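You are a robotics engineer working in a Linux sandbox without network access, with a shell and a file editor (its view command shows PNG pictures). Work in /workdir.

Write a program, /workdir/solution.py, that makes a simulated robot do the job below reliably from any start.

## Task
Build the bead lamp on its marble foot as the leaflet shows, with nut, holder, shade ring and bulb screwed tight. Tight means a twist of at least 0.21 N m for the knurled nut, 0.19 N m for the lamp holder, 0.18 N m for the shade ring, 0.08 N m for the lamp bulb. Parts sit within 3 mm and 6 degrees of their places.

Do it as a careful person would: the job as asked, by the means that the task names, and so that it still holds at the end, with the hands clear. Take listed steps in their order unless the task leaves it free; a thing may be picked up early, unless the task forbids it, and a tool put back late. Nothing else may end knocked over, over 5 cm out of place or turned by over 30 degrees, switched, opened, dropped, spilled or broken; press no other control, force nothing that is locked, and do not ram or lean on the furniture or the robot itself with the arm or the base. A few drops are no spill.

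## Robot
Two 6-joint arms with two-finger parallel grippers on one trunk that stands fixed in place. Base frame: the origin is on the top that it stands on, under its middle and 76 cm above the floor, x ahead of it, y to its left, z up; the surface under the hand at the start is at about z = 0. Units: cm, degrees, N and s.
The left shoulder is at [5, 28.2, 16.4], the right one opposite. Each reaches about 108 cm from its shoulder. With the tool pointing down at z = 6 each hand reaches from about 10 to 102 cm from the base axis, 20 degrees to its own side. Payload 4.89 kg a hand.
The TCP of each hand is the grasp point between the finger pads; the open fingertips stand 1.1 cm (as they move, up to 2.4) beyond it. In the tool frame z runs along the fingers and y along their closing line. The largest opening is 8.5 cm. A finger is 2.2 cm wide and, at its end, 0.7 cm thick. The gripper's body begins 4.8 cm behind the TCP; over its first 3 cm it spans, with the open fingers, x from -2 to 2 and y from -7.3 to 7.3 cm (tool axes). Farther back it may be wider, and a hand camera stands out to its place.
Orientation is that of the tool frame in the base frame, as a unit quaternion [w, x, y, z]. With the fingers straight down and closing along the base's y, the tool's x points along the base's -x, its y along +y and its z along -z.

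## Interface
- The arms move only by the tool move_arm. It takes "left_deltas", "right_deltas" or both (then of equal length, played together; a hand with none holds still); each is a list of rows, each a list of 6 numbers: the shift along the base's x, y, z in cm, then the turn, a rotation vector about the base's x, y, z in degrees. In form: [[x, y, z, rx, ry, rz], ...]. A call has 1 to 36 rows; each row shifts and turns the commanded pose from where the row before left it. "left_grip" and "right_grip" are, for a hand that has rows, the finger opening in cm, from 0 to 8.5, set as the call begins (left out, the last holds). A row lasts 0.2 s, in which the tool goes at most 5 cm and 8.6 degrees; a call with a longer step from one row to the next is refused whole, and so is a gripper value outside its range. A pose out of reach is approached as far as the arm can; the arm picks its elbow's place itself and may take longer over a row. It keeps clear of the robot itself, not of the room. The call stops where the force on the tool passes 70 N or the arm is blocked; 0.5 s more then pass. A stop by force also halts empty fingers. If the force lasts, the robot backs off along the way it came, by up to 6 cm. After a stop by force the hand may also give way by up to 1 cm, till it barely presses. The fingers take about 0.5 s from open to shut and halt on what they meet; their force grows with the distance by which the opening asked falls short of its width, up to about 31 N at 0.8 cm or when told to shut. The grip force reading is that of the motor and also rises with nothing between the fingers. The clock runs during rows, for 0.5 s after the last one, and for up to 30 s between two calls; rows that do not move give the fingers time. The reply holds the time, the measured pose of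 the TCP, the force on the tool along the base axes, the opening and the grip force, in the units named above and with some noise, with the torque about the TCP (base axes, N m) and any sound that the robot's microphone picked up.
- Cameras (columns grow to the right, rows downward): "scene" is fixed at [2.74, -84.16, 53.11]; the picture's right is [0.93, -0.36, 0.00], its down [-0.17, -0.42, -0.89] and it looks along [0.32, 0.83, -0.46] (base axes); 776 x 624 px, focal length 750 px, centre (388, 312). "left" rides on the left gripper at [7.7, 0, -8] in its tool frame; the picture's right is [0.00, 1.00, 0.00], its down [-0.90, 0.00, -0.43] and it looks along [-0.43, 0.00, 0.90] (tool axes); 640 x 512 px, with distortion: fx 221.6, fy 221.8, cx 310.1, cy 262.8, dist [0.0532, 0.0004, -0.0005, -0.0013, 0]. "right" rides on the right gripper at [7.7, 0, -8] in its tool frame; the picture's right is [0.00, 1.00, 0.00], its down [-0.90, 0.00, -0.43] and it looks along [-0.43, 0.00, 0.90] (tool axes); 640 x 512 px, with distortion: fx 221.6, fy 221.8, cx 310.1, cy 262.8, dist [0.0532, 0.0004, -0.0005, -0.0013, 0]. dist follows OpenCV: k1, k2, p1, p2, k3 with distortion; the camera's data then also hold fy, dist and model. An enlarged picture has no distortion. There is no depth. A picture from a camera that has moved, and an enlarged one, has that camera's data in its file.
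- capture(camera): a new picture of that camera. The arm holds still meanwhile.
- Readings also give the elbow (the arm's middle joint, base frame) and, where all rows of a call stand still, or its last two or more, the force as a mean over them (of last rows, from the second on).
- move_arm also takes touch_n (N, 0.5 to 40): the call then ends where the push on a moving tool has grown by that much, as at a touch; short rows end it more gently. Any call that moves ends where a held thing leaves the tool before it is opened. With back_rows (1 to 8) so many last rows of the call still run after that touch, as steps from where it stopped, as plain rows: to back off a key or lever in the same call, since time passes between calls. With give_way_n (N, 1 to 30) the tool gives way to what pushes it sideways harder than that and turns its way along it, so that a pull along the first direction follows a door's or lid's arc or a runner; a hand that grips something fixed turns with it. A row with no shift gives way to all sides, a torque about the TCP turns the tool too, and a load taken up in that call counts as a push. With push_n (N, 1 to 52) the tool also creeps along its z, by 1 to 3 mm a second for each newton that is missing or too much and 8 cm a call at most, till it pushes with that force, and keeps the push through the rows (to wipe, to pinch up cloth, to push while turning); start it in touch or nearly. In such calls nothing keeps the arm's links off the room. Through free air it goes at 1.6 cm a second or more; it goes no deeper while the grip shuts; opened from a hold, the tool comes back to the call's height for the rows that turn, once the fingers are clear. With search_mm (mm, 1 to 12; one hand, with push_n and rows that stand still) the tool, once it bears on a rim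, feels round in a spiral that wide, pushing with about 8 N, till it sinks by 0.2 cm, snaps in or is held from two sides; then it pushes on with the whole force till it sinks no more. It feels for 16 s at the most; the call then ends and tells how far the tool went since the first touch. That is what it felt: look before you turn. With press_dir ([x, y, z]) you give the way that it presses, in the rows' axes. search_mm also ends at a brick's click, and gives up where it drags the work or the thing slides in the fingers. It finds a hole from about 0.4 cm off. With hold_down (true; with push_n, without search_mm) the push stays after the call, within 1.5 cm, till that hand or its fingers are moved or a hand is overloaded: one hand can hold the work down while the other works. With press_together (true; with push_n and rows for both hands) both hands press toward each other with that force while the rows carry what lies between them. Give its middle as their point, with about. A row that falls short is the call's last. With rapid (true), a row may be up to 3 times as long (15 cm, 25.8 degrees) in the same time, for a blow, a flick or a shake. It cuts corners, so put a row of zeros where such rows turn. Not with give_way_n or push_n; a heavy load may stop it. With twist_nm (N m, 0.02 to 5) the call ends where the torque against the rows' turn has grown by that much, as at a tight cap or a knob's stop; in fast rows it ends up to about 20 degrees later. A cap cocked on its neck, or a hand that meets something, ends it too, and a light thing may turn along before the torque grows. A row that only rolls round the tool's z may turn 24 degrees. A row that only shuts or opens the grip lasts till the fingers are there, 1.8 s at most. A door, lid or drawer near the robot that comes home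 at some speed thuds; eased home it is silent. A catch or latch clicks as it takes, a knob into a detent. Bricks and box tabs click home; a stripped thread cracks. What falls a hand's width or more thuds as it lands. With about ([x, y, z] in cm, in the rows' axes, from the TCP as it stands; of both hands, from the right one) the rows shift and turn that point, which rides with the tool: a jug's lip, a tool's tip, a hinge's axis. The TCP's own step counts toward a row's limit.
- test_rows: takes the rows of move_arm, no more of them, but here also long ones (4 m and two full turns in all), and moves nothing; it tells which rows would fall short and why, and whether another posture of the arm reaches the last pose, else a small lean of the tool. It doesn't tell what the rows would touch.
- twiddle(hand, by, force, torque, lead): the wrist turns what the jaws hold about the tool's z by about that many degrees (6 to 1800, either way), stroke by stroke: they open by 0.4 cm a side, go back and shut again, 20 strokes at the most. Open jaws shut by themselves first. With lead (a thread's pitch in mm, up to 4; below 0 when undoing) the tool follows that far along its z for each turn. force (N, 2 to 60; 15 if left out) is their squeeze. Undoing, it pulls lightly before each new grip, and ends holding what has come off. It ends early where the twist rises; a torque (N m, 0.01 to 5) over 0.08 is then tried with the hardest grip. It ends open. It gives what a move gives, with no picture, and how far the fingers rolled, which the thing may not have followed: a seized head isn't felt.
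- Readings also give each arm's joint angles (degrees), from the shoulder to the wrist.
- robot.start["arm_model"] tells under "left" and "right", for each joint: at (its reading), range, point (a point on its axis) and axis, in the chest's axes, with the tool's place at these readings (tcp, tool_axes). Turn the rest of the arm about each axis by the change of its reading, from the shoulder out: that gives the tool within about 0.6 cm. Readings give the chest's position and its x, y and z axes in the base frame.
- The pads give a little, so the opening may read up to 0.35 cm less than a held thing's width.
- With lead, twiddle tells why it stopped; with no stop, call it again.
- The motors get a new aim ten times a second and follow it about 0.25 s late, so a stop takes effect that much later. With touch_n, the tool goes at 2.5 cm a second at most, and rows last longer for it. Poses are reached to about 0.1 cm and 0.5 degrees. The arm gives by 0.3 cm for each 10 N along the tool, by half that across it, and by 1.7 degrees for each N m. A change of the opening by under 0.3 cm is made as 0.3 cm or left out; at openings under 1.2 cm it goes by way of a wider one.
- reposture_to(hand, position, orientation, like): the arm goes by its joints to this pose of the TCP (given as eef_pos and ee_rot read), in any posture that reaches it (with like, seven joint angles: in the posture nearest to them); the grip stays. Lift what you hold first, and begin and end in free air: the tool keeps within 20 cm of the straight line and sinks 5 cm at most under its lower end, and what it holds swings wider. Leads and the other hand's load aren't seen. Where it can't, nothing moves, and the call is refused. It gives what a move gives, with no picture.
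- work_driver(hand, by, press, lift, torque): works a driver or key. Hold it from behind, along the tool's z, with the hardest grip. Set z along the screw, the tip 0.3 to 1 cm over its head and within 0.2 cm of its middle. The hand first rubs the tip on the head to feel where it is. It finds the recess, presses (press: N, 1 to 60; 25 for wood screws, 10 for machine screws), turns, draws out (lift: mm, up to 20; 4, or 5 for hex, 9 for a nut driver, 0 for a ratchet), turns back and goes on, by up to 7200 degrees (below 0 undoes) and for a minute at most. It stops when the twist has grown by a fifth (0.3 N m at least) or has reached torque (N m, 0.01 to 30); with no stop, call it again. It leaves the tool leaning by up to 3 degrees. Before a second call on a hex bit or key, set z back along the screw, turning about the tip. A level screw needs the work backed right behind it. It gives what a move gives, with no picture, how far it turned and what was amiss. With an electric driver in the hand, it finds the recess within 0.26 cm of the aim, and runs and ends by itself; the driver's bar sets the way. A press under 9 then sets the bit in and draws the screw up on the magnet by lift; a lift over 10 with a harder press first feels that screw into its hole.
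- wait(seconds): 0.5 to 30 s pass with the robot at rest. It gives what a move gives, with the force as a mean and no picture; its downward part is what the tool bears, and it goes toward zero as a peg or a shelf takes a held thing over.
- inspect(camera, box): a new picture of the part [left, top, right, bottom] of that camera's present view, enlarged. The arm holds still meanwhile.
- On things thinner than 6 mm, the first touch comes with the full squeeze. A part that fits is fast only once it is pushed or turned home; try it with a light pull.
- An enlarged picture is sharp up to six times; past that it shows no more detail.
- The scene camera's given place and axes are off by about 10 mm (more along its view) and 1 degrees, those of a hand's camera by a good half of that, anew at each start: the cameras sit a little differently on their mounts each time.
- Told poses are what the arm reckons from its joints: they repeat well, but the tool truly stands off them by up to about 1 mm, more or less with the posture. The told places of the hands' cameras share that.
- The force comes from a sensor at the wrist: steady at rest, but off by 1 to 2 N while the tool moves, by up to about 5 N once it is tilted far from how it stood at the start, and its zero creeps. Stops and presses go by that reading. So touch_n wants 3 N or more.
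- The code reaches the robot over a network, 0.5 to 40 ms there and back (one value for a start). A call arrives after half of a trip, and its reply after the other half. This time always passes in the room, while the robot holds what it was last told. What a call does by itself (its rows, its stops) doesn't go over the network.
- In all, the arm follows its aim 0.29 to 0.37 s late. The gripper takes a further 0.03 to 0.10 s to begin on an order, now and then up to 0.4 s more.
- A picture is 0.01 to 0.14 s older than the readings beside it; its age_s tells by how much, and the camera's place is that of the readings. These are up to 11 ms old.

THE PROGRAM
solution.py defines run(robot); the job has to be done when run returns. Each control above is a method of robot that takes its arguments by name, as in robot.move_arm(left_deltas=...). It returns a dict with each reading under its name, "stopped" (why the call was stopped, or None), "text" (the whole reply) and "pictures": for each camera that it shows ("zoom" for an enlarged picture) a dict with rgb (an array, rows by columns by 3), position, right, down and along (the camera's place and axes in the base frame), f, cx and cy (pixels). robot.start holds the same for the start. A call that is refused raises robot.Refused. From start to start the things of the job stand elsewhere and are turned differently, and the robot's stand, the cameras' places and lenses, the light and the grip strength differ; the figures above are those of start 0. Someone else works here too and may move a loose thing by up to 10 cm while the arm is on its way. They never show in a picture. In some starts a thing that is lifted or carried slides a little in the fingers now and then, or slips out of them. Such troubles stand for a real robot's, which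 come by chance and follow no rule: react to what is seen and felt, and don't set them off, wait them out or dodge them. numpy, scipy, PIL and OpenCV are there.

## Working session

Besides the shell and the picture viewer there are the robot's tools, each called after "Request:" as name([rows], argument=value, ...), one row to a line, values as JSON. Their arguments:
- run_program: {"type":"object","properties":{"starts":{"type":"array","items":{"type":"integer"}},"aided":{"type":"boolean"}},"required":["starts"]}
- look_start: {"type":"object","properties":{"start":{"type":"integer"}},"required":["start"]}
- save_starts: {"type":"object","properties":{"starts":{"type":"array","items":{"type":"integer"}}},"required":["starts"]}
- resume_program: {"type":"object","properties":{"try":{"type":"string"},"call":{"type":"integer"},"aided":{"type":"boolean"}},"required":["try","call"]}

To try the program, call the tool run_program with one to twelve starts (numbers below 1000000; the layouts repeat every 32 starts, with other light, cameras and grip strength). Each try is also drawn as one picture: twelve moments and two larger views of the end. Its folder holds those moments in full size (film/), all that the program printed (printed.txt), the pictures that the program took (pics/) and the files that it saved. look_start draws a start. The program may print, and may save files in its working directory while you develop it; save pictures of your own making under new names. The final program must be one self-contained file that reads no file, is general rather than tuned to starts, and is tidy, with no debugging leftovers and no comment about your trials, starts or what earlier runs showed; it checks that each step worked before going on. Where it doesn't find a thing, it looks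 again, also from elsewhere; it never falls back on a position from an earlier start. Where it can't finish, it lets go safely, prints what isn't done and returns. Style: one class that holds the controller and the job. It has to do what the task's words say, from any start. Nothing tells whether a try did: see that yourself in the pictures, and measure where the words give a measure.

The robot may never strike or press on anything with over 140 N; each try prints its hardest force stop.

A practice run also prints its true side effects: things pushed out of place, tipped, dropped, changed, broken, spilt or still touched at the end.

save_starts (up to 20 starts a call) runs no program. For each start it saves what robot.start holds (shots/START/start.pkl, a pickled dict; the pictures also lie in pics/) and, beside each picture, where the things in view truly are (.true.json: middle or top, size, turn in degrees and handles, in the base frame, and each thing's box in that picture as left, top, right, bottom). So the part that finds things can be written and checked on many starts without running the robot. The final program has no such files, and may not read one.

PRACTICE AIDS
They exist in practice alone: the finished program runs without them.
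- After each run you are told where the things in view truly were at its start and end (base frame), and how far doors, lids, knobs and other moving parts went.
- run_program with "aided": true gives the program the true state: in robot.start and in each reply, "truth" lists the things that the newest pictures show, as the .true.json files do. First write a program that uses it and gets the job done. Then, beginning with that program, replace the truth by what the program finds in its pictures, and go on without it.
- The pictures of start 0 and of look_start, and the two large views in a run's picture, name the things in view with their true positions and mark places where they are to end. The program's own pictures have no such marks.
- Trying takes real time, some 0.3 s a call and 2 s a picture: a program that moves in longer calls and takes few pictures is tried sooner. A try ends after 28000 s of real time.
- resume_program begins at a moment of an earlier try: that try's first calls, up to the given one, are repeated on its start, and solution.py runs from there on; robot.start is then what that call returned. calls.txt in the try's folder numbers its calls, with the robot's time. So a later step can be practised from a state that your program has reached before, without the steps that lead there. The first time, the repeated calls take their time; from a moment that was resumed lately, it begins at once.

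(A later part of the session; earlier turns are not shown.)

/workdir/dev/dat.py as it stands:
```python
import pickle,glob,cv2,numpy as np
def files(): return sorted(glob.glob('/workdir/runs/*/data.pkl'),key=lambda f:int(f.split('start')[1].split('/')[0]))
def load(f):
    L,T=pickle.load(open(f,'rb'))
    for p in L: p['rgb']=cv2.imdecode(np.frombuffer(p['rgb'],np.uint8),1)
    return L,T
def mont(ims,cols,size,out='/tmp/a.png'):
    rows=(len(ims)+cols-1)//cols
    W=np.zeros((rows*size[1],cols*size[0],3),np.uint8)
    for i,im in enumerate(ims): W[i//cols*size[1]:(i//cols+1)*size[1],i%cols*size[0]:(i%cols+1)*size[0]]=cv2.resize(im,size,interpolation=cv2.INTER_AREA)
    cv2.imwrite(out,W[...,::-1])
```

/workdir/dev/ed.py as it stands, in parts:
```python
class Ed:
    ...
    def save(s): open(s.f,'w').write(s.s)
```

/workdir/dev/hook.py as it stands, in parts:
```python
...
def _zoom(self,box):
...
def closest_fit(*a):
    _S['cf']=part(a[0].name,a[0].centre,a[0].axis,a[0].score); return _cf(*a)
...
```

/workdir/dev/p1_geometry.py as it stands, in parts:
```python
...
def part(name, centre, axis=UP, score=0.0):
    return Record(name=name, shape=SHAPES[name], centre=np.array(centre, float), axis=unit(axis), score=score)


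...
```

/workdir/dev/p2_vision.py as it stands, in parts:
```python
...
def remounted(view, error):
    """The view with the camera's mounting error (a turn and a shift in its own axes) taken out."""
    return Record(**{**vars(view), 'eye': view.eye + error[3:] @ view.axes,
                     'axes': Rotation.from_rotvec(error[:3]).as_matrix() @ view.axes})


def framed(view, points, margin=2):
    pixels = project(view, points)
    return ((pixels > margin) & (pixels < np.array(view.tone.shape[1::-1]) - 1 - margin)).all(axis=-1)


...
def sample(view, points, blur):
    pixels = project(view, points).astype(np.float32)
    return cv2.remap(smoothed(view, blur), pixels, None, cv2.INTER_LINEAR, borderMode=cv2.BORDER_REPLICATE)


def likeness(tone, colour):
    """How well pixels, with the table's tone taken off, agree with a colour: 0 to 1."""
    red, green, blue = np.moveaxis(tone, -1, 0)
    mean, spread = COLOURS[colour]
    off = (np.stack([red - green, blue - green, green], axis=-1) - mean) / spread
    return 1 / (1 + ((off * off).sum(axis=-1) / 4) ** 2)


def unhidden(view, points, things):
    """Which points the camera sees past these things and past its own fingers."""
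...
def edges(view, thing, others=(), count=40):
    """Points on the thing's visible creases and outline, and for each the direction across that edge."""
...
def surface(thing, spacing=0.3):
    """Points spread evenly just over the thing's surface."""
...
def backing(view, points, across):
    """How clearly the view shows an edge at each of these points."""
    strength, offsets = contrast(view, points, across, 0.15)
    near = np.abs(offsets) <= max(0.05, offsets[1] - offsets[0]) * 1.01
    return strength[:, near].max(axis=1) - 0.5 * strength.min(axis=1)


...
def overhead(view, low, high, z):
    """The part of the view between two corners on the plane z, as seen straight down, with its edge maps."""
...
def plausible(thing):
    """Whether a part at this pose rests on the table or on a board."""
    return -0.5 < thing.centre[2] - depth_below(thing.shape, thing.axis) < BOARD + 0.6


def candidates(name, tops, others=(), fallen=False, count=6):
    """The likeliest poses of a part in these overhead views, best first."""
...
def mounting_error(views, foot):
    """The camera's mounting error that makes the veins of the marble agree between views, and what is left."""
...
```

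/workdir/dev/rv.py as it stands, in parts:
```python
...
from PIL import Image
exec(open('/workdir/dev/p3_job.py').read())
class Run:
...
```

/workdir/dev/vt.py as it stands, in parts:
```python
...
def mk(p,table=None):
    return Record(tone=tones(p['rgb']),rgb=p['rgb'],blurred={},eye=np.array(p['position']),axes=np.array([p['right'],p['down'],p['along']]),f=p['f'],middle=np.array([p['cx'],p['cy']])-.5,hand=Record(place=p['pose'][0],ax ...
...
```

Request:
run_program(starts=[300,301,302,303,305,307,309,311,313,314,316,318])

```text
start 300: the program ran to its end; ended at 1400 s after 1053 calls; force stops 0; side effects: none; picture: runs/039_start300/film.png
truly, at the start (base frame, cm): lamp collar middle [40.8, -14.3, 1.4], turned 89.0 degrees; oak bead middle [25.0, -23.4, 2.1], turned -94.0 degrees; lamp spacer middle [26.2, 11.5, 0.9], turned -177.0 degrees; teal bead middle [21.7, 4.9, 1.9], turned -91.0 degrees; lamp spacer middle [21.6, -1.6, 1.3], turned -91.0 degrees; red bead middle [24.6, 19.7, 1.7], turned 145.0 degrees; shade dish middle [24.3, -33.4, 1.4], turned -94.0 degrees; opal shade middle [36.6, -34.5, 4.5], turned -94.0 degrees; shade lid middle [37.5, -23.3, 2.2], turned -94.0 degrees; knurled nut middle [21.9, 29.3, 1.3], turned -91.0 degrees; lamp holder middle [21.4, 13.3, 2.4], turned 6.0 degrees; shade ring middle [23.4, -15.2, 1.6], turned -94.0 degrees; lamp bulb middle [28.8, -17.2, 2.1], turned 169.0 degrees; lid middle [66.1, 4.2, 10.7], turned 89.0 degrees; tea tin middle [66.1, 4.2, 5.7], turned 89.0 degrees; teapot lid middle [58.1, 23.6, 12.9], turned 109.0 degrees
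truly, at the end (base frame, cm): lamp collar middle [32.0, -3.0, 2.3], turned 136.0 degrees; oak bead middle [32.0, -3.0, 4.2], turned -133.0 degrees; lamp spacer middle [32.0, -3.0, 9.0], turned 139.0 degrees; teal bead middle [32.0, -3.0, 7.5], turned -129.0 degrees; lamp spacer middle [32.0, -3.0, 5.9], turned -151.0 degrees; red bead middle [32.0, -3.0, 10.3], turned 116.0 degrees; shade dish middle [32.0, -3.0, 14.3], turned -53.0 degrees; opal shade middle [32.0, -2.9, 17.6], turned -95.0 degrees; shade lid middle [32.0, -3.0, 21.9], turned -29.0 degrees; knurled nut middle [32.0, -3.0, 11.7], turned 28.0 degrees
truly, parts that move: kettle lid turns from 0 (shut) to 82 (open) degrees: -0 at the start, -0 to -0 on the way, -0 at the end
collar: done
oak bead: done
spacer: done
teal bead: done
spacer: done
red bead: done
nut: bears a twist of 0.29 N m
nut: done
holder: bears a twist of 0.28 N m
holder: done
dish: done
ring: bears a twist of 0.24 N m
ring: done
bulb: bears a twist of 0.11 N m
bulb: done
shade: done
lid: done

start 301: the program ran to its end; ended at 1517 s after 1783 calls; force stops 0; side effects: none; picture: runs/039_start301/film.png
truly, at the start (base frame, cm): lamp collar middle [35.0, -15.9, 1.4], turned -90.0 degrees; teal bead middle [17.8, 2.3, 1.9], turned 139.0 degrees; red bead middle [15.7, 26.0, 1.5], turned 107.0 degrees; shade dish middle [22.3, -36.1, 1.4], turned -90.0 degrees; opal shade middle [34.2, -38.3, 4.5], turned 145.0 degrees; shade lid middle [34.7, -25.1, 2.2], turned -90.0 degrees; knurled nut middle [23.6, 26.2, 1.1], turned 101.0 degrees; lamp holder middle [19.7, 13.7, 2.4], turned -90.0 degrees; lamp bulb middle [27.3, -16.6, 3.6], turned -90.0 degrees; lid middle [64.0, 1.4, 10.7], turned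 90.0 degrees; tea tin middle [64.0, 1.4, 5.7], turned 90.0 degrees; teapot lid middle [55.9, 20.7, 12.9], turned 110.0 degrees; sugar bowl lid middle [49.0, 0.4, 7.6], turned 90.0 degrees; teapot middle [56.1, 20.4, 5.9], turned 110.0 degrees; leaflet middle [54.2, -27.0, 13.3], turned -92.0 degrees; sugar bowl middle [49.0, 0.4, 3.3], turned 90.0 degrees
truly, at the end (base frame, cm): lamp collar middle [30.1, -6.1, 2.3], turned 134.0 degrees; oak bead middle [30.0, -6.1, 4.2], turned -139.0 degrees; teal bead middle [30.0, -6.1, 7.5], turned 69.0 degrees; red bead middle [30.1, -6.1, 10.3], turned 35.0 degrees; shade dish middle [30.1, -6.2, 14.3], turned 26.0 degrees; opal shade middle [30.1, -6.1, 17.6], turned 145.0 degrees; shade lid middle [30.1, -6.0, 21.9], turned -95.0 degrees
collar: done
oak bead: done
spacer: done
teal bead: done
The spacer is not where it was.
spacer: done
red bead: done
nut: bears a twist of 0.28 N m
nut: done
holder: bears a twist of 0.26 N m
holder: done
dish: done
ring: bears a twist of 0.26 N m
ring: done
bulb: bears a twist of 0.11 N m
bulb: done
shade: done
lid: done

start 302: the program ran to its end; ended at 1847 s after 2288 calls; force stops 0; side effects: none; picture: runs/039_start302/film.png
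truly, at the start (base frame, cm): lamp collar middle [39.7, -21.4, 1.4], turned 57.0 degrees; oak bead middle [19.2, -30.1, 2.1], turned -64.0 degrees; lamp spacer middle [20.4, 2.3, 1.3], turned 145.0 degrees; teal bead middle [22.3, -3.2, 1.9], turned -98.0 degrees; lamp spacer middle [17.7, -9.3, 1.1], turned -90.0 degrees; red bead middle [25.0, 14.8, 1.7], turned -98.0 degrees; shade dish middle [19.4, -41.0, 1.4], turned -98.0 degrees; opal shade middle [33.9, -43.9, 4.5], turned -73.0 degrees; shade lid middle [33.3, -31.9, 2.2], turned -98.0 degrees; knurled nut middle [27.0, 2.3, 1.1], turned -99.0 degrees; lamp holder middle [30.0, 19.5, 2.2], turned 89.0 degrees; shade ring middle [19.8, -22.9, 1.6], turned -98.0 degrees; lamp bulb middle [27.2, -25.4, 2.1], turned -8.0 degrees; sugar bowl lid middle [51.2, -8.8, 7.6], turned 82.0 degrees; sugar bowl middle [51.2, -8.8, 3.3], turned 82.0 degrees; lamp foot middle [31.5, -12.5, 6.6], turned -98.0 degrees
truly, at the end (base frame, cm): lamp collar middle [31.5, -12.5, 2.3], turned -36.0 degrees; oak bead middle [31.5, -12.5, 4.2], turned -124.0 degrees; lamp spacer middle [31.5, -12.5, 5.9], turned 179.0 degrees; teal bead middle [31.5, -12.5, 7.5], turned -62.0 degrees; lamp spacer middle [31.5, -12.5, 9.0], turned -161.0 degrees; red bead middle [31.5, -12.5, 10.3], turned -115.0 degrees; shade dish middle [31.5, -12.5, 14.3], turned -174.0 degrees; opal shade middle [31.5, -12.5, 17.6], turned -73.0 degrees; shade lid middle [31.5, -12.5, 21.9], turned -99.0 degrees; knurled nut middle [31.5, -12.5, 11.7], turned -20.0 degrees; lamp holder middle [31.5, -12.5, 14.1], turned -171.0 degrees; shade ring middle [31.5, -12.5, 14.7], turned -18.0 degrees; lamp bulb middle [31.5, -12.5, 16.6], turned -79.0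 degrees
truly, parts that move: kettle lid turns from 0 (shut) to 82 (open) degrees: -0 at the start, -0 to -0 on the way, -0 at the end
collar: done
oak bead: done
spacer: done
teal bead: done
spacer: done
red bead: done
nut: bears a twist of 0.18 N m
nut: bears a twist of 0.20 N m
nut: bears a twist of 0.24 N m
nut: done
holder: bears a twist of 0.29 N m
holder: done
dish: done
ring: bears a twist of 0.25 N m
ring: done
bulb: bears a twist of 0.14 N m
bulb: done
shade: done
lid: done

start 303: the program ran to its end; ended at 1546 s after 892 calls; force stops 0; side effects: none; picture: runs/039_start303/film.png
truly, at the start (base frame, cm): lamp collar middle [36.0, -8.2, 1.4], turned -94.0 degrees; oak bead middle [22.7, -17.6, 2.1], turned -94.0 degrees; lamp spacer middle [28.9, 25.4, 0.5], turned 47.0 degrees; teal bead middle [21.8, 10.3, 1.9], turned -94.0 degrees; lamp spacer middle [20.9, 2.4, 1.3], turned 11.0 degrees; red bead middle [22.4, 34.8, 1.7], turned -52.0 degrees; shade dish middle [22.1, -27.6, 1.4], turned -94.0 degrees; opal shade middle [37.0, -30.7, 4.5], turned 162.0 degrees; shade lid middle [35.2, -17.4, 2.2], turned -94.0 degrees; knurled nut middle [17.9, 16.8, 1.0], turned -80.0 degrees; lamp holder middle [17.9, 22.5, 2.1], turned -166.0 degrees; shade ring middle [20.9, -9.5, 1.6], turned -94.0 degrees; lamp bulb middle [28.3, -8.4, 3.6], turned -94.0 degrees; leaflet middle [57.5, -22.8, 13.3], turned -99.0 degrees; lid middle [66.0, 7.3, 10.7], turned 86.0 degrees; teapot lid middle [59.1, 27.1, 12.9], turned 106.0 degrees
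truly, at the end (base frame, cm): lamp collar middle [31.6, 1.8, 2.3], turned -133.0 degrees; oak bead middle [31.6, 1.9, 4.2], turned -129.0 degrees; lamp spacer middle [31.7, 1.8, 9.0], turned 53.0 degrees; teal bead middle [31.7, 1.9, 7.5], turned -84.0 degrees; shade dish middle [31.6, 1.9, 14.3], turned -95.0 degrees; opal shade middle [31.7, 1.9, 17.6], turned -137.0 degrees; shade lid middle [31.7, 1.9, 21.9], turned -63.0 degrees
truly, parts that move: kettle lid turns from 0 (shut) to 82 (open) degrees: -0 at the start, -0 to -0 on the way, -0 at the end
collar: done
oak bead: done
spacer: done
teal bead: done
spacer: done
red bead: done
Setback: the nut could not be picked up
Setback: the nut could not be picked up
nut: bears a twist of 0.29 N m
nut: done
holder: bears a twist of 0.27 N m
holder: done
dish: done
ring: bears a twist of 0.24 N m
ring: done
bulb: bears a twist of 0.11 N m
bulb: done
shade: done
lid: done

start 305: the program ran to its end; ended at 1395 s after 867 calls; force stops 0; side effects: none; picture: runs/039_start305/film.png
truly, at the start (base frame, cm): lamp collar middle [45.1, -10.7, 1.4], turned 9.0 degrees; oak bead middle [29.8, -21.5, 2.1], turned -83.0 degrees; lamp spacer middle [20.7, 10.8, 1.3], turned 29.0 degrees; teal bead middle [26.7, 10.8, 1.9], turned -34.0 degrees; lamp spacer middle [24.7, -0.6, 1.3], turned -83.0 degrees; red bead middle [21.8, 23.9, 1.7], turned -83.0 degrees; shade dish middle [31.0, -31.4, 1.4], turned -83.0 degrees; opal shade middle [41.9, -33.6, 4.5], turned 6.0 degrees; shade lid middle [42.7, -21.5, 2.2], turned 74.0 degrees; knurled nut middle [19.0, 28.7, 1.3], turned 23.0 degrees; lamp holder middle [22.5, 17.8, 2.4], turned -83.0 degrees; shade ring middle [25.2, -13.5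, 1.6], turned -27.0 degrees; lamp bulb middle [33.7, -11.5, 3.6], turned -83.0 degrees; teapot lid middle [57.8, 28.9, 12.9], turned 117.0 degrees; lid middle [68.1, 10.7, 10.7], turned 97.0 degrees; teapot middle [57.9, 28.6, 5.9], turned 117.0 degrees
truly, at the end (base frame, cm): lamp collar middle [35.3, -0.8, 2.3], turned 75.0 degrees; oak bead middle [35.3, -0.8, 4.2], turned -142.0 degrees; lamp spacer middle [35.2, -0.7, 5.9], turned 57.0 degrees; teal bead middle [35.3, -0.8, 7.5], turned -43.0 degrees; lamp spacer middle [35.2, -0.8, 9.0], turned -84.0 degrees; red bead middle [35.2, -0.7, 10.3], turned -175.0 degrees; shade dish middle [35.2, -0.7, 14.3], turned -90.0 degrees; opal shade middle [35.2, -0.7, 17.6], turned 6.0 degrees; shade lid middle [35.2, -0.6, 21.9], turned 28.0 degrees; knurled nut middle [35.2, -0.8, 11.7], turned 132.0 degrees; lamp holder middle [35.2, -0.8, 14.1], turned 7.0 degrees
truly, parts that move: kettle lid turns from 0 (shut) to 82 (open) degrees: -0 at the start, -0 to -0 on the way, -0 at the end
collar: done
oak bead: done
spacer: done
teal bead: done
spacer: done
red bead: done
nut: bears a twist of 0.27 N m
nut: done
holder: bears a twist of 0.27 N m
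holder: done
The dish is not where it was.
dish: done
ring: bears a twist of 0.25 N m
ring: done
bulb: bears a twist of 0.12 N m
bulb: done
shade: done
lid: done

start 307: the program ran to its end; ended at 1414 s after 890 calls; force stops 0; side effects: none; picture: runs/039_start307/film.png
truly, at the start (base frame, cm): lamp collar middle [38.5, -9.7, 1.4], turned -82.0 degrees; oak bead middle [29.2, -21.2, 2.1], turned -110.0 degrees; lamp spacer middle [17.9, 23.3, 1.3], turned -125.0 degrees; teal bead middle [20.8, 5.6, 1.9], turned -82.0 degrees; lamp spacer middle [18.7, -2.9, 1.3], turned -50.0 degrees; red bead middle [14.7, 29.6, 1.7], turned 96.0 degrees; shade dish middle [28.7, -31.5, 1.4], turned -82.0 degrees; opal shade middle [41.0, -30.0, 4.5], turned -82.0 degrees; shade lid middle [40.8, -19.8, 2.2], turned 92.0 degrees; knurled nut middle [20.3, 28.8, 1.3], turned -112.0 degrees; lamp holder middle [14.9, 16.4, 2.2], turned -67.0 degrees; shade ring middle [24.4, -12.2, 1.6], turned -39.0 degrees; lamp bulb middle [30.9, -11.5, 3.6], turned -82.0 degrees; teapot lid middle [54.1, 29.4, 12.9], turned 118.0 degrees; lid middle [64.8, 11.4, 10.7], turned 98.0 degrees; leaflet middle [58.3, -18.3, 13.3], turned -82.0 degrees
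truly, at the end (base frame, cm): lamp collar middle [32.1, -0.7, 2.3], turned -79.0 degrees; oak bead middle [32.1, -0.7, 4.2], turned -107.0 degrees; teal bead middle [32.1, -0.7, 7.5], turned -107.0 degrees; shade dish middle [32.2, -0.7, 14.3], turned -89.0 degrees; opal shade middle [32.2, -0.7, 17.6], turned -82.0 degrees; shade lid middle [32.2, -0.7, 21.9], turned 167.0 degrees
truly, parts that move: kettle lid turns from 0 (shut) to 82 (open) degrees: -0 at the start, -0 to -0 on the way, -0 at the end
collar: done
oak bead: done
spacer: done
teal bead: done
spacer: done
red bead: done
nut: bears a twist of 0.26 N m
nut: bears a twist of 0.26 N m
nut: done
holder: bears a twist of 0.28 N m
holder: done
dish: done
ring: bears a twist of 0.24 N m
ring: done
bulb: bears a twist of 0.11 N m
bulb: done
shade: done
lid: done

start 309: the program ran to its end; ended at 1253 s after 686 calls; force stops 0; side effects: none; picture: runs/039_start309/film.png
truly, at the start (base frame, cm): lamp collar middle [45.0, -10.6, 1.4], turned -56.0 degrees; oak bead middle [26.6, -24.3, 2.1], turned 141.0 degrees; lamp spacer middle [23.0, 12.3, 1.3], turned -53.0 degrees; teal bead middle [22.9, 3.7, 1.9], turned -83.0 degrees; lamp spacer middle [23.2, -5.6, 1.0], turned 101.0 degrees; red bead middle [22.1, 27.8, 1.7], turned -67.0 degrees; shade dish middle [30.5, -33.5, 1.4], turned -83.0 degrees; opal shade middle [43.3, -38.6, 4.3], turned 6.0 degrees; shade lid middle [42.5, -21.3, 2.2], turned -158.0 degrees; knurled nut middle [26.2, 21.5, 0.5], turned 27.0 degrees; lamp holder middle [18.4, 17.6, 2.4], turned 53.0 degrees; shade ring middle [25.8, -15.9, 1.6], turned -83.0 degrees; lamp bulb middle [32.9, -13.5, 3.6], turned -83.0 degrees; lid middle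 [66.9, 9.2, 10.7], turned 97.0 degrees; sugar bowl lid middle [52.2, 6.2, 7.6], turned 97.0 degrees; teapot lid middle [56.4, 27.3, 12.9], turned 117.0 degrees
truly, at the end (base frame, cm): lamp collar middle [34.2, -2.7, 2.3], turned -86.0 degrees; oak bead middle [34.2, -2.7, 4.2], turned 162.0 degrees; lamp spacer middle [34.2, -2.7, 5.9], turned -112.0 degrees; teal bead middle [34.2, -2.7, 7.5], turned -148.0 degrees; lamp spacer middle [34.2, -2.7, 9.0], turned 180.0 degrees; red bead middle [34.2, -2.7, 10.3], turned -46.0 degrees; shade dish middle [34.1, -2.7, 14.3], turned -19.0 degrees; opal shade middle [34.2, -2.6, 17.6], turned 93.0 degrees; shade lid middle [34.2, -2.6, 21.9], turned -143.0 degrees; knurled nut middle [34.1, -2.7, 11.7], turned 75.0 degrees; lamp holder middle [34.1, -2.7, 14.1], turned 142.0 degrees; lamp bulb middle [34.1, -2.7, 16.6], turned -106.0 degrees
truly, parts that move: kettle lid turns from 0 (shut) to 82 (open) degrees: -0 at the start, -0 to -0 on the way, -0 at the end
collar: done
oak bead: done
spacer: done
teal bead: done
spacer: done
red bead: done
nut: bears a twist of 0.29 N m
nut: done
holder: bears a twist of 0.25 N m
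holder: done
dish: done
ring: bears a twist of 0.24 N m
ring: done
bulb: bears a twist of 0.11 N m
bulb: done
shade: done
lid: done

start 311: the program ran to its end; ended at 1478 s after 855 calls; force stops 1, the hardest at 85 N; side effects: none; picture: runs/039_start311/film.png
truly, at the start (base frame, cm): lamp collar middle [43.4, -8.3, 1.4], turned -46.0 degrees; oak bead middle [27.2, -19.5, 2.1], turned -45.0 degrees; lamp spacer middle [22.6, 13.6, 1.3], turned -85.0 degrees; teal bead middle [22.2, 7.6, 1.9], turned -3.0 degrees; lamp spacer middle [23.8, 0.9, 1.3], turned -85.0 degrees; red bead middle [19.0, 26.0, 1.7], turned 74.0 degrees; shade dish middle [29.3, -30.0, 1.4], turned -85.0 degrees; opal shade middle [42.5, -33.1, 4.5], turned -15.0 degrees; shade lid middle [42.5, -19.7, 2.2], turned -53.0 degrees; knurled nut middle [24.8, 31.3, 1.1], turned 168.0 degrees; lamp holder middle [22.1, 19.4, 2.4], turned -85.0 degrees; shade ring middle [25.4, -12.3, 1.6], turned -85.0 degrees; lamp bulb middle [32.5, -10.1, 3.6], turned -85.0 degrees; teapot lid middle [57.6, 29.7, 12.9], turned 115.0 degrees; lid middle [67.4, 11.2, 10.7], turned 95.0 degrees; teapot middle [57.7, 29.3, 5.9], turned 115.0 degrees
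truly, at the end (base frame, cm): lamp collar middle [34.1, 0.6, 2.3], turned -47.0 degrees; oak bead middle [34.1, 0.6, 4.2], turned -51.0 degrees; lamp spacer middle [34.1, 0.6, 5.9], turned -155.0 degrees; teal bead middle [34.1, 0.6, 7.5], turned -61.0 degrees; lamp spacer middle [34.0, 0.6, 9.0], turned -89.0 degrees; red bead middle [34.1, 0.6, 10.3], turned 61.0 degrees; shade dish middle [34.1, 0.6, 14.3], turned -33.0 degrees; opal shade middle [34.1, 0.6, 17.6], turned -11.0 degrees; shade lid middle [34.0, 0.7, 21.9], turned -53.0 degrees; knurled nut middle [34.1, 0.6, 11.7], turned -133.0 degrees; lamp holder middle [34.1, 0.6, 14.1], turned 4.0 degrees
truly, parts that move: kettle lid turns from 0 (shut) to 82 (open) degrees: -0 at the start, -0 to -0 on the way, -0 at the end
collar: done
The oak bead is not where it was.
oak bead: done
spacer: done
teal bead: done
spacer: done
red bead: done
nut: bears a twist of 0.29 N m
nut: done
holder: bears a twist of 0.29 N m
holder: done
dish: done
ring: bears a twist of 0.35 N m
ring: done
bulb: bears a twist of 0.12 N m
bulb: done
shade: done
lid: done

start 313: the program ran to its end; ended at 1795 s after 1227 calls; force stops 0; side effects: none; picture: runs/039_start313/film.png
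truly, at the start (base frame, cm): lamp collar middle [44.0, -5.9, 1.2], turned 9.0 degrees; oak bead middle [27.9, -17.2, 2.1], turned 177.0 degrees; lamp spacer middle [24.5, 15.6, 1.3], turned -92.0 degrees; teal bead middle [24.4, 9.4, 1.9], turned -92.0 degrees; lamp spacer middle [24.2, 2.9, 1.3], turned -92.0 degrees; red bead middle [20.6, 24.9, 1.3], turned -74.0 degrees; shade dish middle [26.1, -28.5, 1.4], turned -92.0 degrees; opal shade middle [38.4, -29.0, 4.5], turned -92.0 degrees; shade lid middle [38.7, -17.8, 2.2], turned -92.0 degrees; lamp holder middle [27.5, 22.0, 2.4], turned 48.0 degrees; shade ring middle [24.2, -10.4, 1.6], turned -92.0 degrees; lamp bulb middle [34.6, -9.4, 2.1], turned 70.0 degrees; teapot lid middle [61.2, 27.4, 12.9], turned 108.0 degrees; lid middle [68.8, 7.9, 10.7], turned 88.0 degrees; leaflet middle [62.4, -21.2, 13.3], turned -98.0 degrees; teapot middle [61.3, 27.1, 5.9], turned 108.0 degrees
truly, at the end (base frame, cm): lamp collar middle [34.4, 1.3, 2.3], turned -45.0 degrees; oak bead middle [34.4, 1.3, 4.2], turned -168.0 degrees; lamp spacer middle [34.4, 1.4, 5.9], turned -151.0 degrees; teal bead middle [34.5, 1.4, 7.5], turned -135.0 degrees; lamp spacer middle [34.5, 1.3, 9.0], turned -105.0 degrees; red bead middle [34.4, 1.4, 10.3], turned -90.0 degrees; shade dish middle [34.4, 1.3, 14.3], turned -92.0 degrees; opal shade middle [38.4, -29.0, 4.5], turned -92.0 degrees; shade lid middle [38.7, -17.8, 2.2], turned -92.0 degrees; knurled nut middle [34.5, 1.3, 11.7], turned -78.0 degrees; lamp holder middle [34.5, 1.3, 14.1], turned 137.0 degrees; shade ring middle [34.5, 1.3, 14.7], turned -25.0 degrees; lamp bulb middle [33.6, 17.9, 1.3], turned 125.0 degrees
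truly, parts that move: kettle lid turns from 0 (shut) to 82 (open) degrees: -0 at the start, -0 to -0 on the way, -0 at the end
collar: done
oak bead: done
spacer: done
teal bead: done
spacer: done
red bead: done
nut: bears a twist of 0.26 N m
nut: bears a twist of 0.28 N m
nut: done
holder: bears a twist of 0.29 N m
holder: done
dish: done
The ring is not where it was.
ring: bears a twist of 0.25 N m
ring: done
The bulb is not where it was.
Setback: the bulb is not to be seen
Setback: the bulb is not to be seen
Setback: the bulb is not to be seen
Setback: the bulb is not to be seen
Setback: the bulb is not to be seen
Setback: the bulb is not to be seen
Stopped: the bulb is not to be seen. Not done: bulb, shade, lid.

start 314: the program ran to its end; ended at 1641 s after 1892 calls; force stops 0; side effects: none; picture: runs/039_start314/film.png
truly, at the start (base frame, cm): lamp collar middle [35.7, -18.5, 1.4], turned -97.0 degrees; oak bead middle [25.0, -26.8, 2.1], turned -44.0 degrees; teal bead middle [19.8, 1.9, 1.9], turned 13.0 degrees; red bead middle [24.7, 18.9, 1.7], turned -97.0 degrees; shade dish middle [22.3, -37.5, 1.4], turned 167.0 degrees; opal shade middle [33.0, -38.7, 4.5], turned -97.0 degrees; shade lid middle [34.3, -27.6, 2.2], turned -97.0 degrees; knurled nut middle [28.2, 24.9, 1.3], turned 143.0 degrees; lamp holder middle [24.0, 12.8, 2.4], turned -97.0 degrees; lamp bulb middle [28.0, -18.3, 3.6], turned -97.0 degrees; teapot lid middle [60.8, 15.4, 12.9], turned 103.0 degrees; lid middle [66.6, -4.8, 10.7], turned 83.0 degrees; teapot middle [60.9, 15.0, 5.9], turned 103.0 degrees; tea tin middle [66.6, -4.8, 5.7], turned 83.0 degrees; leaflet middle [57.0, -33.4, 13.3], turned -102.0 degrees; sugar bowl lid middle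 [51.6, -4.0, 7.6], turned 83.0 degrees
truly, at the end (base frame, cm): lamp collar middle [31.9, -8.2, 2.3], turned -133.0 degrees; oak bead middle [31.9, -8.2, 4.2], turned -19.0 degrees; teal bead middle [32.0, -8.2, 7.5], turned -25.0 degrees; shade dish middle [31.9, -8.2, 14.3], turned 165.0 degrees; opal shade middle [32.0, -8.2, 17.6], turned -97.0 degrees; shade lid middle [32.0, -8.3, 21.9], turned -97.0 degrees
collar: done
oak bead: done
spacer: done
teal bead: done
The spacer is not where it was.
spacer: done
red bead: done
nut: bears a twist of 0.23 N m
nut: bears a twist of 0.27 N m
nut: done
holder: bears a twist of 0.30 N m
holder: done
dish: done
ring: bears a twist of 0.36 N m
ring: done
bulb: bears a twist of 0.11 N m
bulb: done
shade: done
lid: done

start 316: the program ran to its end; ended at 1449 s after 833 calls; force stops 1, the hardest at 70 N; side effects: none; picture: runs/039_start316/film.png
truly, at the start (base frame, cm): lamp collar middle [43.8, -7.4, 1.4], turned -80.0 degrees; oak bead middle [29.2, -19.2, 2.1], turned -80.0 degrees; lamp spacer middle [20.8, 13.9, 1.3], turned -80.0 degrees; teal bead middle [21.9, 7.7, 1.9], turned -80.0 degrees; lamp spacer middle [20.0, -1.5, 1.0], turned 112.0 degrees; red bead middle [18.8, 25.7, 1.7], turned -80.0 degrees; shade dish middle [30.9, -29.1, 1.4], turned -80.0 degrees; opal shade middle [47.2, -32.3, 4.2], turned 97.0 degrees; shade lid middle [43.3, -19.6, 2.2], turned -96.0 degrees; knurled nut middle [17.8, 31.8, 1.3], turned -80.0 degrees; lamp holder middle [19.9, 19.6, 2.4], turned -80.0 degrees; shade ring middle [25.6, -11.7, 1.6], turned -80.0 degrees; lamp bulb middle [36.2, -10.4, 2.1], turned 25.0 degrees; teapot lid middle [54.4, 32.6, 12.9], turned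 120.0 degrees; lid middle [65.7, 14.9, 10.7], turned 100.0 degrees; sugar bowl lid middle [51.1, 11.4, 7.6], turned 100.0 degrees
truly, at the end (base frame, cm): lamp collar middle [33.4, 1.7, 2.3], turned -161.0 degrees; oak bead middle [33.4, 1.7, 4.2], turned -107.0 degrees; lamp spacer middle [33.4, 1.8, 5.9], turned -150.0 degrees; teal bead middle [33.4, 1.7, 7.5], turned -80.0 degrees; lamp spacer middle [33.4, 1.7, 9.0], turned 21.0 degrees; red bead middle [33.4, 1.7, 10.3], turned -52.0 degrees; shade dish middle [33.4, 1.6, 14.3], turned -16.0 degrees; opal shade middle [33.3, 1.7, 17.6], turned 158.0 degrees; shade lid middle [33.2, 1.7, 21.9], turned -97.0 degrees; knurled nut middle [33.4, 1.7, 11.7], turned -20.0 degrees; lamp holder middle [33.4, 1.7, 14.1], turned 10.0 degrees; lamp bulb middle [33.4, 1.7, 16.6], turned -89.0 degrees
truly, parts that move: kettle lid turns from 0 (shut) to 82 (open) degrees: -0 at the start, -0 to -0 on the way, -0 at the end
collar: done
The oak bead is not where it was.
oak bead: done
spacer: done
teal bead: done
spacer: done
red bead: done
nut: bears a twist of 0.29 N m
nut: done
holder: bears a twist of 0.26 N m
holder: done
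dish: done
ring: bears a twist of 0.26 N m
ring: done
bulb: bears a twist of 0.11 N m
bulb: done
shade: done
lid: done

start 318: the program ran to its end; ended at 1775 s after 1041 calls; force stops 0; side effects: none; picture: runs/039_start318/film.png
truly, at the start (base frame, cm): lamp collar middle [40.6, -11.4, 1.4], turned -85.0 degrees; oak bead middle [32.4, -22.8, 2.1], turned 18.0 degrees; lamp spacer middle [25.9, 29.0, 0.9], turned 68.0 degrees; teal bead middle [27.6, 7.4, 1.6], turned 131.0 degrees; lamp spacer middle [24.2, -1.8, 1.3], turned -85.0 degrees; red bead middle [22.0, 22.8, 1.7], turned -85.0 degrees; shade dish middle [29.7, -32.7, 1.4], turned -85.0 degrees; opal shade middle [22.2, -11.6, 4.2], turned 116.0 degrees; shade lid middle [45.6, -37.5, 1.9], turned 102.0 degrees; knurled nut middle [21.4, 29.0, 1.3], turned -85.0 degrees; lamp holder middle [22.6, 16.7, 2.4], turned -85.0 degrees; shade ring middle [24.0, -20.8, 1.6], turned 112.0 degrees; lamp bulb middle [33.0, -12.8, 3.6], turned -85.0 degrees; teapot lid middle [58.1, 27.0, 12.9], turned 115.0 degrees; lid middle [67.9, 8.4, 10.7], turned 95.0 degrees; sugar bowl lid middle [53.0, 6.1, 7.6], turned 95.0 degrees
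truly, at the end (base frame, cm): lamp collar middle [34.7, -2.1, 2.3], turned -84.0 degrees; oak bead middle [34.7, -2.1, 4.2], turned 1.0 degrees; teal bead middle [34.8, -2.1, 7.5], turned 124.0 degrees; shade dish middle [34.7, -2.0, 14.3], turned -86.0 degrees; opal shade middle [34.7, -2.0, 17.6], turned 146.0 degrees; shade lid middle [34.7, -1.9, 21.9], turned -170.0 degrees; lamp bulb middle [34.7, -2.1, 16.6], turned -60.0 degrees
collar: done
oak bead: done
spacer: done
teal bead: done
spacer: done
red bead: done
nut: bears a twist of 0.17 N m
nut: bears a twist of 0.24 N m
nut: bears a twist of 0.23 N m
nut: done
holder: bears a twist of 0.34 N m
holder: done
dish: done
ring: bears a twist of 0.25 N m
ring: done
bulb: bears a twist of 0.12 N m
bulb: done
shade: done
lid: done
```

```bash
cd /workdir; cat > /tmp/b.py <<'E'
from PIL import Image, ImageDraw
import glob, os, json
def pics(s): return sorted(glob.glob(f'runs/039_start{s}/pics/*_zoom.png'),key=lambda f:int(os.path.basename(f).split('_')[0]))
P=pics(313); print(len(P))
sel=P[112:154]
sheet=Image.new('RGB',(7*182,6*146))
for i,f in enumerate(sel):
    im=Image.open(f).convert('RGB').resize((182,146)); ImageDraw.Draw(im).text((3,3),os.path.basename(f)[:4],fill='red'); sheet.paste(im,(i%7*182,i//7*146))
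sheet.save('/tmp/m.png')
print(open(sel[0].replace('.png','.json')).read()[:900])
E
python /tmp/b.py; for s in 311 316; do grep -v "^[0-9]* [0-9.]* s [a-z_]*$" runs/039_start$s/calls.txt | cut -c1-160 | head -20; done
```

```text
215
{"position": [29.36, -0.01, 41.94], "right": [-0.0014, 1.0, -0.0025], "down": [0.903, 0.0023, 0.4297], "along": [0.4297, -0.0016, -0.903], "f": 455.0, "cx": 319.3, "cy": 458.5, "age_s": 0.045}
```

View /tmp/bulbs.png

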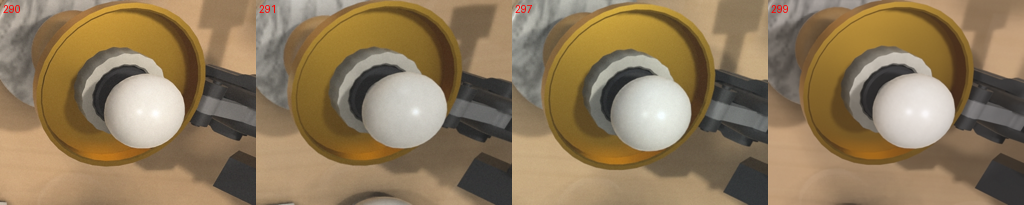

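```bash
cd /workdir; sed -i 's/P\[112:154\]/P[96:138]/' /tmp/b.py; python /tmp/b.py >/dev/null; head -3 runs/039_start311/calls.txt; cat dev/hook.py; cat dev/vt.py
```

```text
1 2.1 s move_arm
2 4.9 s move_arm
3 6.9 s reposture_to

# ---- development hook
import time as _time, pickle as _pickle, functools as _ft, sys as _sys, traceback as _tb
np.set_printoptions(precision=2, suppress=True, linewidth=200)
_NAME={'lamp collar':'collar','lamp spacer':'spacer','knurled nut':'nut','lamp holder':'holder','shade dish':'dish','shade ring':'ring','lamp bulb':'bulb','opal shade':'shade','shade lid':'lid','lamp foot':'foot','oak bead':'oak bead','teal bead':'teal bead','red bead':'red bead'}
_T0=_time.time(); import re as _re; _S={'texts':{''},'truth':[], 'views':[], 'depth':0}
def _fmt(v):
    if isinstance(v,Record):
        if hasattr(v,'centre'): return f'<{v.name} {v.centre} t{(lambda a:180-a if a>150 else a)(angle(v.axis,UP)):.1f} s{v.score:.2f}>'
        if hasattr(v,'place'): return f'<{v.place} yaw{np.degrees(np.arctan2(-v.axes[0,1],v.axes[1,1])):.0f} lean{angle(v.axes[:,2],-UP):.0f}>'
        if hasattr(v,'seat'): return v.name
        return '<v>'
    if isinstance(v,(list,tuple)): return '['+', '.join(map(_fmt,v))+']'
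    if isinstance(v,float): return f'{v:.2f}'
    return str(v)
def _truth(name,c):
    if name=='rod tip': name='foot'
    T=[t for t in _S['truth'] if _NAME.get(t['name'])==name]
    if not T: return ''
    t=min(T,key=lambda t:apart(t['centre'],c)); return f" TRUE d{c-np.array(t['centre'])} t{t['tilt']}"
def _log(self,*a): print(f"[{self.reading['time_s']:.0f}|{_time.time()-_T0:.0f}]",*a,flush=True)
def _wrap(name,extra=None):
    f=getattr(LampBuilder,name)
    def g(self,*a,**k):
        r=f(self,*a,**k); _log(self,name,_fmt(a[:2] if name in('examine','close_on') else a[:1]),'->',_fmt(r),extra(self,a,r) if extra else ''); return r
    setattr(LampBuilder,name,g)
_act=LampBuilder.act
def _act2(self,control,**k):
    r=_act(self,control,**k)
    h=k.get('hand') or ('left' if 'left_deltas' in k else 'right' if 'right_deltas' in k else self.hand); R=self.reading
    ex=' '.join(l for l in R['text'].split('\n') if not l.startswith(('left','right','chest','time_s','truth','head'))).strip()
    key=_re.sub(r'[-\d.]+','',ex)
    if r or control=='twiddle' or 'push_n' in k or key not in _S['texts'] or _re.search('sound|hear|thud|crack',ex):
        _S['texts'].add(key)
        _log(self,'  act',control,h,R[h+'_eef_pos'],'F',R[h+'_ft_force'],'Mz',R[h+'_moment'][2],'o',R[h+'_opening'],ex.replace('the force on the tool changed by as much as was asked','touch')[:250])
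    return r
LampBuilder.act=_act2
def _zoom(self,box):
    r=self.robot.inspect(camera=self.hand,box=[float(v) for v in box]); _S['truth']=r.get('truth') or []
    v=self.view_of(r['pictures']['zoom']); c=_sys._getframe(1); who=c.f_code.co_name
    while who in('look','<lambda>','views_from'): c=c.f_back; who=c.f_code.co_name
    d={k:x for k,x in vars(v).items() if k not in('tone','blurred')}
    slim=lambda t:t and (t.name,t.centre.copy(),t.axis.copy())
    d.update(who=who,time=self.reading['time_s'],truth=_S['truth'],held=slim(self.held),lamp=[slim(t) for t in self.lamp],loose=[slim(t) for t in self.loose],task=self.to_do[0].name if self.to_do else None,side=self.hand,n=len(_S['views']))
    _S['views'].append(d); _pickle.dump(_S['views'],open('views.pkl','wb'))
    return v
LampBuilder.zoom=_zoom
_wrap('calibrate',lambda s,a,r:f'{s.hand} {s.mount_error[s.hand]*[57,57,57,1,1,1]}')
_wrap('survey',lambda s,a,r:' '.join(f'{t.name}({t.centre[0]:.0f},{t.centre[1]:.0f} t{angle(t.axis,UP):.0f} s{t.score:.2f})' for t in s.loose))
_wrap('find_lamp',lambda s,a,r:_fmt(s.lamp[0]))
_wrap('examine',lambda s,a,r:_truth(r[0].name,r[0].centre) if r[0] else '')
_wrap('close_on',lambda s,a,r:f'{s.hand} o{s.measured().opening} {_fmt(s.held)}')
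_wrap('sight_guide',lambda s,a,r:f'{s.lamp[0].centre[:2]}'+_truth(s.lamp[-1].name,s.lamp[-1].centre))
_wrap('shove'); _wrap('look_again',lambda s,a,r:_fmt(_S['cf'])+_truth(a[0].name,a[0].centre)); _wrap('spot'); _wrap('set_down'); _wrap('start_thread',lambda s,a,r:f'{s.underside():.2f}'); _wrap('slip_on',lambda s,a,r:f'{s.underside():.2f}'); _wrap('hand_over'); _wrap('sight_load',lambda s,a,r:_truth(r.name,carried(s.measured(),r).centre)); _wrap('lifting_force')
_wrap('in_place',lambda s,a,r:_fmt(_S['fit'])+_truth(a[0].name,_S['fit'].centre))
_refine=refine
def refine(*a,**k):
    _S['fit']=_refine(*a,**k); return _S['fit']
_cf=closest_fit
def closest_fit(*a):
    _S['cf']=part(a[0].name,a[0].centre,a[0].axis,a[0].score); return _cf(*a)
_tw=LampBuilder.twist
def _tw2(self):
    r=_tw(self); print(f'{r:.2f}',end=' '); return r
LampBuilder.twist=_tw2
_run=run
def run(robot):
    try: _run(robot)
    except Exception: _tb.print_exc(file=_sys.stdout)
    print('cpu',_time.process_time(),' '*1500)
import sys,time,pickle,os
from dat import *
exec(open('/workdir/dev/p1_geometry.py').read()+open('/workdir/dev/p2_vision.py').read())
np.set_printoptions(precision=2,suppress=True,linewidth=170)
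NAME={'lamp collar':'collar','lamp spacer':'spacer','knurled nut':'nut','lamp holder':'holder','shade dish':'dish','shade ring':'ring','lamp bulb':'bulb','opal shade':'shade','shade lid':'lid','lamp foot':'foot','oak bead':'oak bead','teal bead':'teal bead','red bead':'red bead'}
def mk(p,table=None):
    return Record(tone=tones(p['rgb']),rgb=p['rgb'],blurred={},eye=np.array(p['position']),axes=np.array([p['right'],p['down'],p['along']]),f=p['f'],middle=np.array([p['cx'],p['cy']])-.5,hand=Record(place=p['pose'][0],axes=p['pose'][1],opening=p['opening']) if 'pose' in p else None,table=table,tag=p.get('tag'))
def data(f):
    L,T=load(f)
    table=np.median(np.concatenate([tones(p['rgb'])[::8,::8].reshape(-1,3) for p in L if p['tag']=='survey']),axis=0)
    V=[mk(p,table) for p in L]
    F=np.array([t for t in T if t['name']=='lamp foot'][0]['centre'])
    c=f.replace('data.pkl','cal.npy')
    if not os.path.exists(c):
        e,res=mounting_error([v for v in V if v.tag=='calib'],F); print('cal',e,res); np.save(c,e)
    e=np.load(c)
    return [remounted(v,e) for v in V],[t for t in T if t['name'] in NAME and not(t['name']=='lid')]
def draw(v,things,others=(),im=None):
    im=v.rgb.copy() if im is None else im
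    for t in things:
        P,_=edges(v,t,others,56)
        for u in project(v,P):
            if abs(u).max()<5000: cv2.circle(im,tuple((u*16).astype(int)),20 if v.f>700 else 6,(0,255,0),-1,cv2.LINE_AA,4)
    return im
```

View /tmp/m.png

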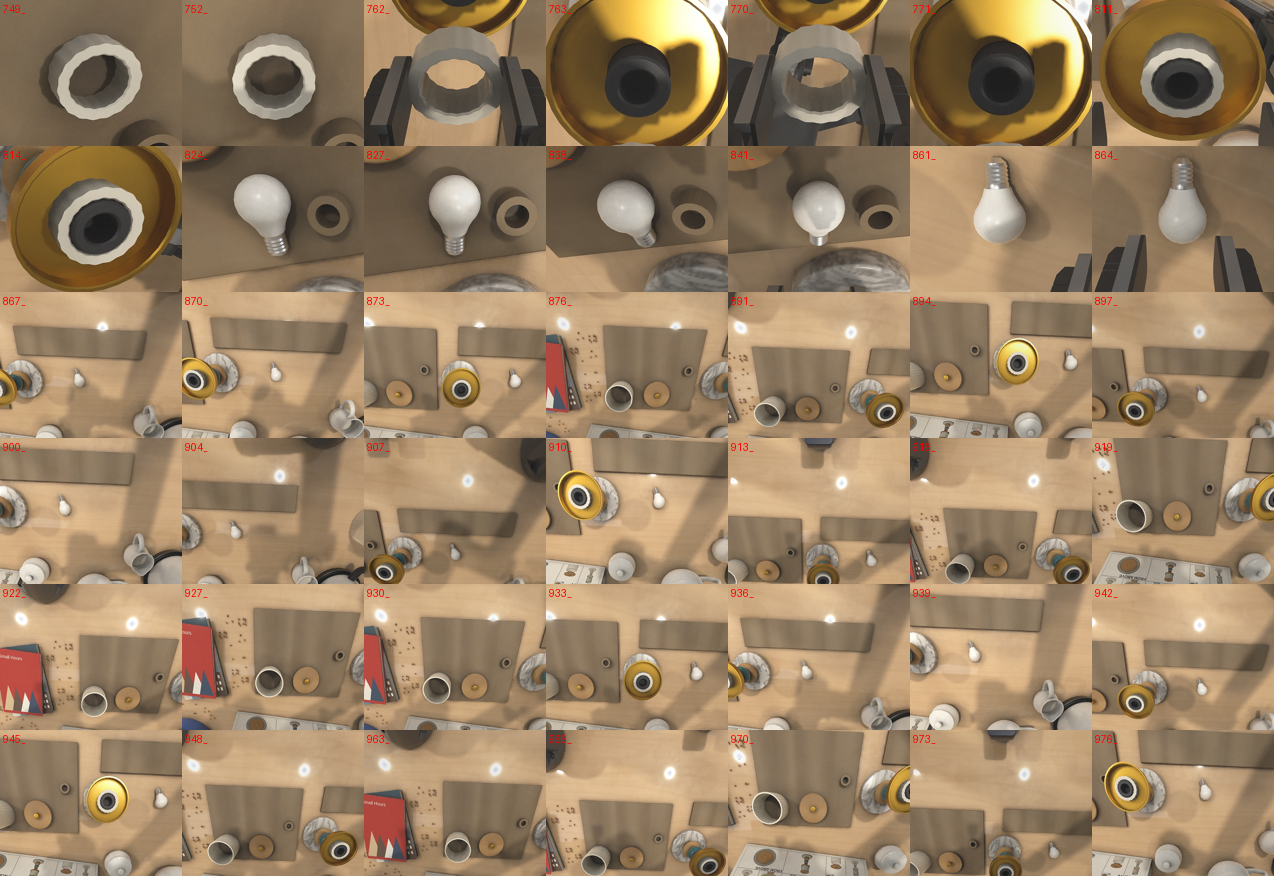

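```bash
cd /workdir/dev; cat > fv.py <<'E'
from vt import *
import glob, json
from PIL import Image
exec(open('/workdir/dev/p3_job.py').read())
class Final:
    def __init__(s,name,foot):
        s.files=sorted(glob.glob(f'/workdir/runs/{name}/pics/*_zoom.png'),key=lambda f:int(os.path.basename(f).split('_')[0]))
        s.num=[int(os.path.basename(f).split('_')[0]) for f in s.files]
        c=f'/workdir/runs/{name}/cal.pkl'
        if not os.path.exists(c):
            tone=lambda n:np.median(np.concatenate([s.raw(k).tone[::8,::8].reshape(-1,3) for k in n]),axis=0)
            err=lambda n:mounting_error([s.raw(k) for k in n],np.array([*foot,0.]))
            pickle.dump(({'left':tone(range(3)),'right':tone(range(15,18))},{'left':err(range(3,9)),'right':err(range(9,15))}),open(c,'wb'))
        s.table,s.err=pickle.load(open(c,'rb'))
    def raw(s,k):
        p=json.load(open(s.files[k].replace('.png','.json'))); p['rgb']=np.array(Image.open(s.files[k]).convert('RGB'))
        v=mk(p); v.hand=Record(place=np.array([0,0,100.]),axes=np.eye(3),opening=8); return v
    def view(s,n,h):
        v=s.raw(s.num.index(n)); v.table=s.table[h]; return remounted(v,s.err[h][0])
def detail(thing,views):
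    skin=surface(thing,thing.shape.radius/5)
    for v in views:
        P,A=edges(v,thing); k=framed(v,P)
        if k.sum()<10: continue
        b=backing(v,P[k],A[k]); o=np.linalg.norm(np.cross(P[k]-thing.centre,thing.axis),axis=1)>0.6*thing.shape.radius
        seen=skin[unhidden(v,skin,[thing])&framed(v,skin)]
        t=sample(v,seen[None],1)[0]-v.table
        print('   outer %.2f inner %.2f like %.2f'%(b[o].mean(),b[~o].mean() if (~o).any() else 0,likeness(t,thing.shape.colour).mean()),np.median(np.c_[t[:,0]-t[:,1],t[:,2]-t[:,1],t[:,1]],axis=0))
E
cat > /tmp/c.py <<'E'
import sys; sys.path.insert(0,'/workdir/dev')
from fv import *
r=Final('039_start313',(34.4,1.3)); print(r.table,r.err)
for ns in ((861,864),(867,870,873)):
    V=[r.view(n,'left') for n in ns]
    f=closest_fit(part('bulb',(33.6,17.9,1.3),(0.97,0.1,0.22)),V); print(ns,f.centre,f.axis,f.score,plausible(f)); detail(f,V)
tops=[overhead(v,(4,v.eye[1]-30),(56,v.eye[1]+30),1.5) for v in V]
for c in candidates('bulb',tops,(),True): print('cand',c.centre,c.axis,round(c.score,2))
V=[r.view(n,'left') for n in (824,827)]
f=closest_fit(part('bulb',(34.6,-9.4,2.1),(0,-0.97,0.22)),V); print(f.centre,f.axis,f.score); detail(f,V)
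E
python /tmp/c.py
```

```text
{'left': array([5.24, 5.07, 4.82], dtype=float32), 'right': array([5.23, 5.06, 4.8 ], dtype=float32)} {'left': (array([ 0.01,  0.  ,  0.01,  0.09, -0.19, -0.99]), 0.012219634304044602), 'right': (array([-0.01,  0.01,  0.  ,  0.22, -0.41,  0.6 ]), 0.014732466550987589)}
(861, 864) [33.58 17.83  1.17] [0.89 0.35 0.29] 0.6323641808893607 True
   outer 0.79 inner 0.64 like 0.71 [-0.09  0.14  0.03]
   outer 0.81 inner 0.63 like 0.71 [-0.09  0.15 -0.15]
(867, 870, 873) [33.63 17.9   1.19] [0.91 0.34 0.25] 0.45844391232420656 True
   outer 0.71 inner 0.44 like 0.80 [-0.08  0.13  0.06]
   outer 0.68 inner 0.46 like 0.80 [-0.09  0.13  0.11]
   outer 0.77 inner 0.48 like 0.77 [-0.08  0.12  0.02]
cand [33.59 17.43  1.96] [0.86 0.46 0.2 ] 0.32
cand [36.33 -5.27  3.57] [0.02 0.13 0.99] 0.32
cand [37.18  4.83  2.12] [-0.8   0.56  0.23] 0.31
cand [31.04  4.59  3.54] [-0.03  0.01  1.  ] 0.28
cand [30.86 -0.89  2.05] [-0.64  0.73  0.24] 0.25
cand [30.02  2.52  2.24] [-0.33 -0.9   0.29] 0.2
[35.41 -9.65  2.  ] [-0.19 -0.96  0.21] 0.7649625355584754
   outer 0.89 inner 0.70 like 0.77 [-0.12  0.17 -0.03]
   outer 0.89 inner 0.83 like 0.79 [-0.12  0.16 -0.07]
```

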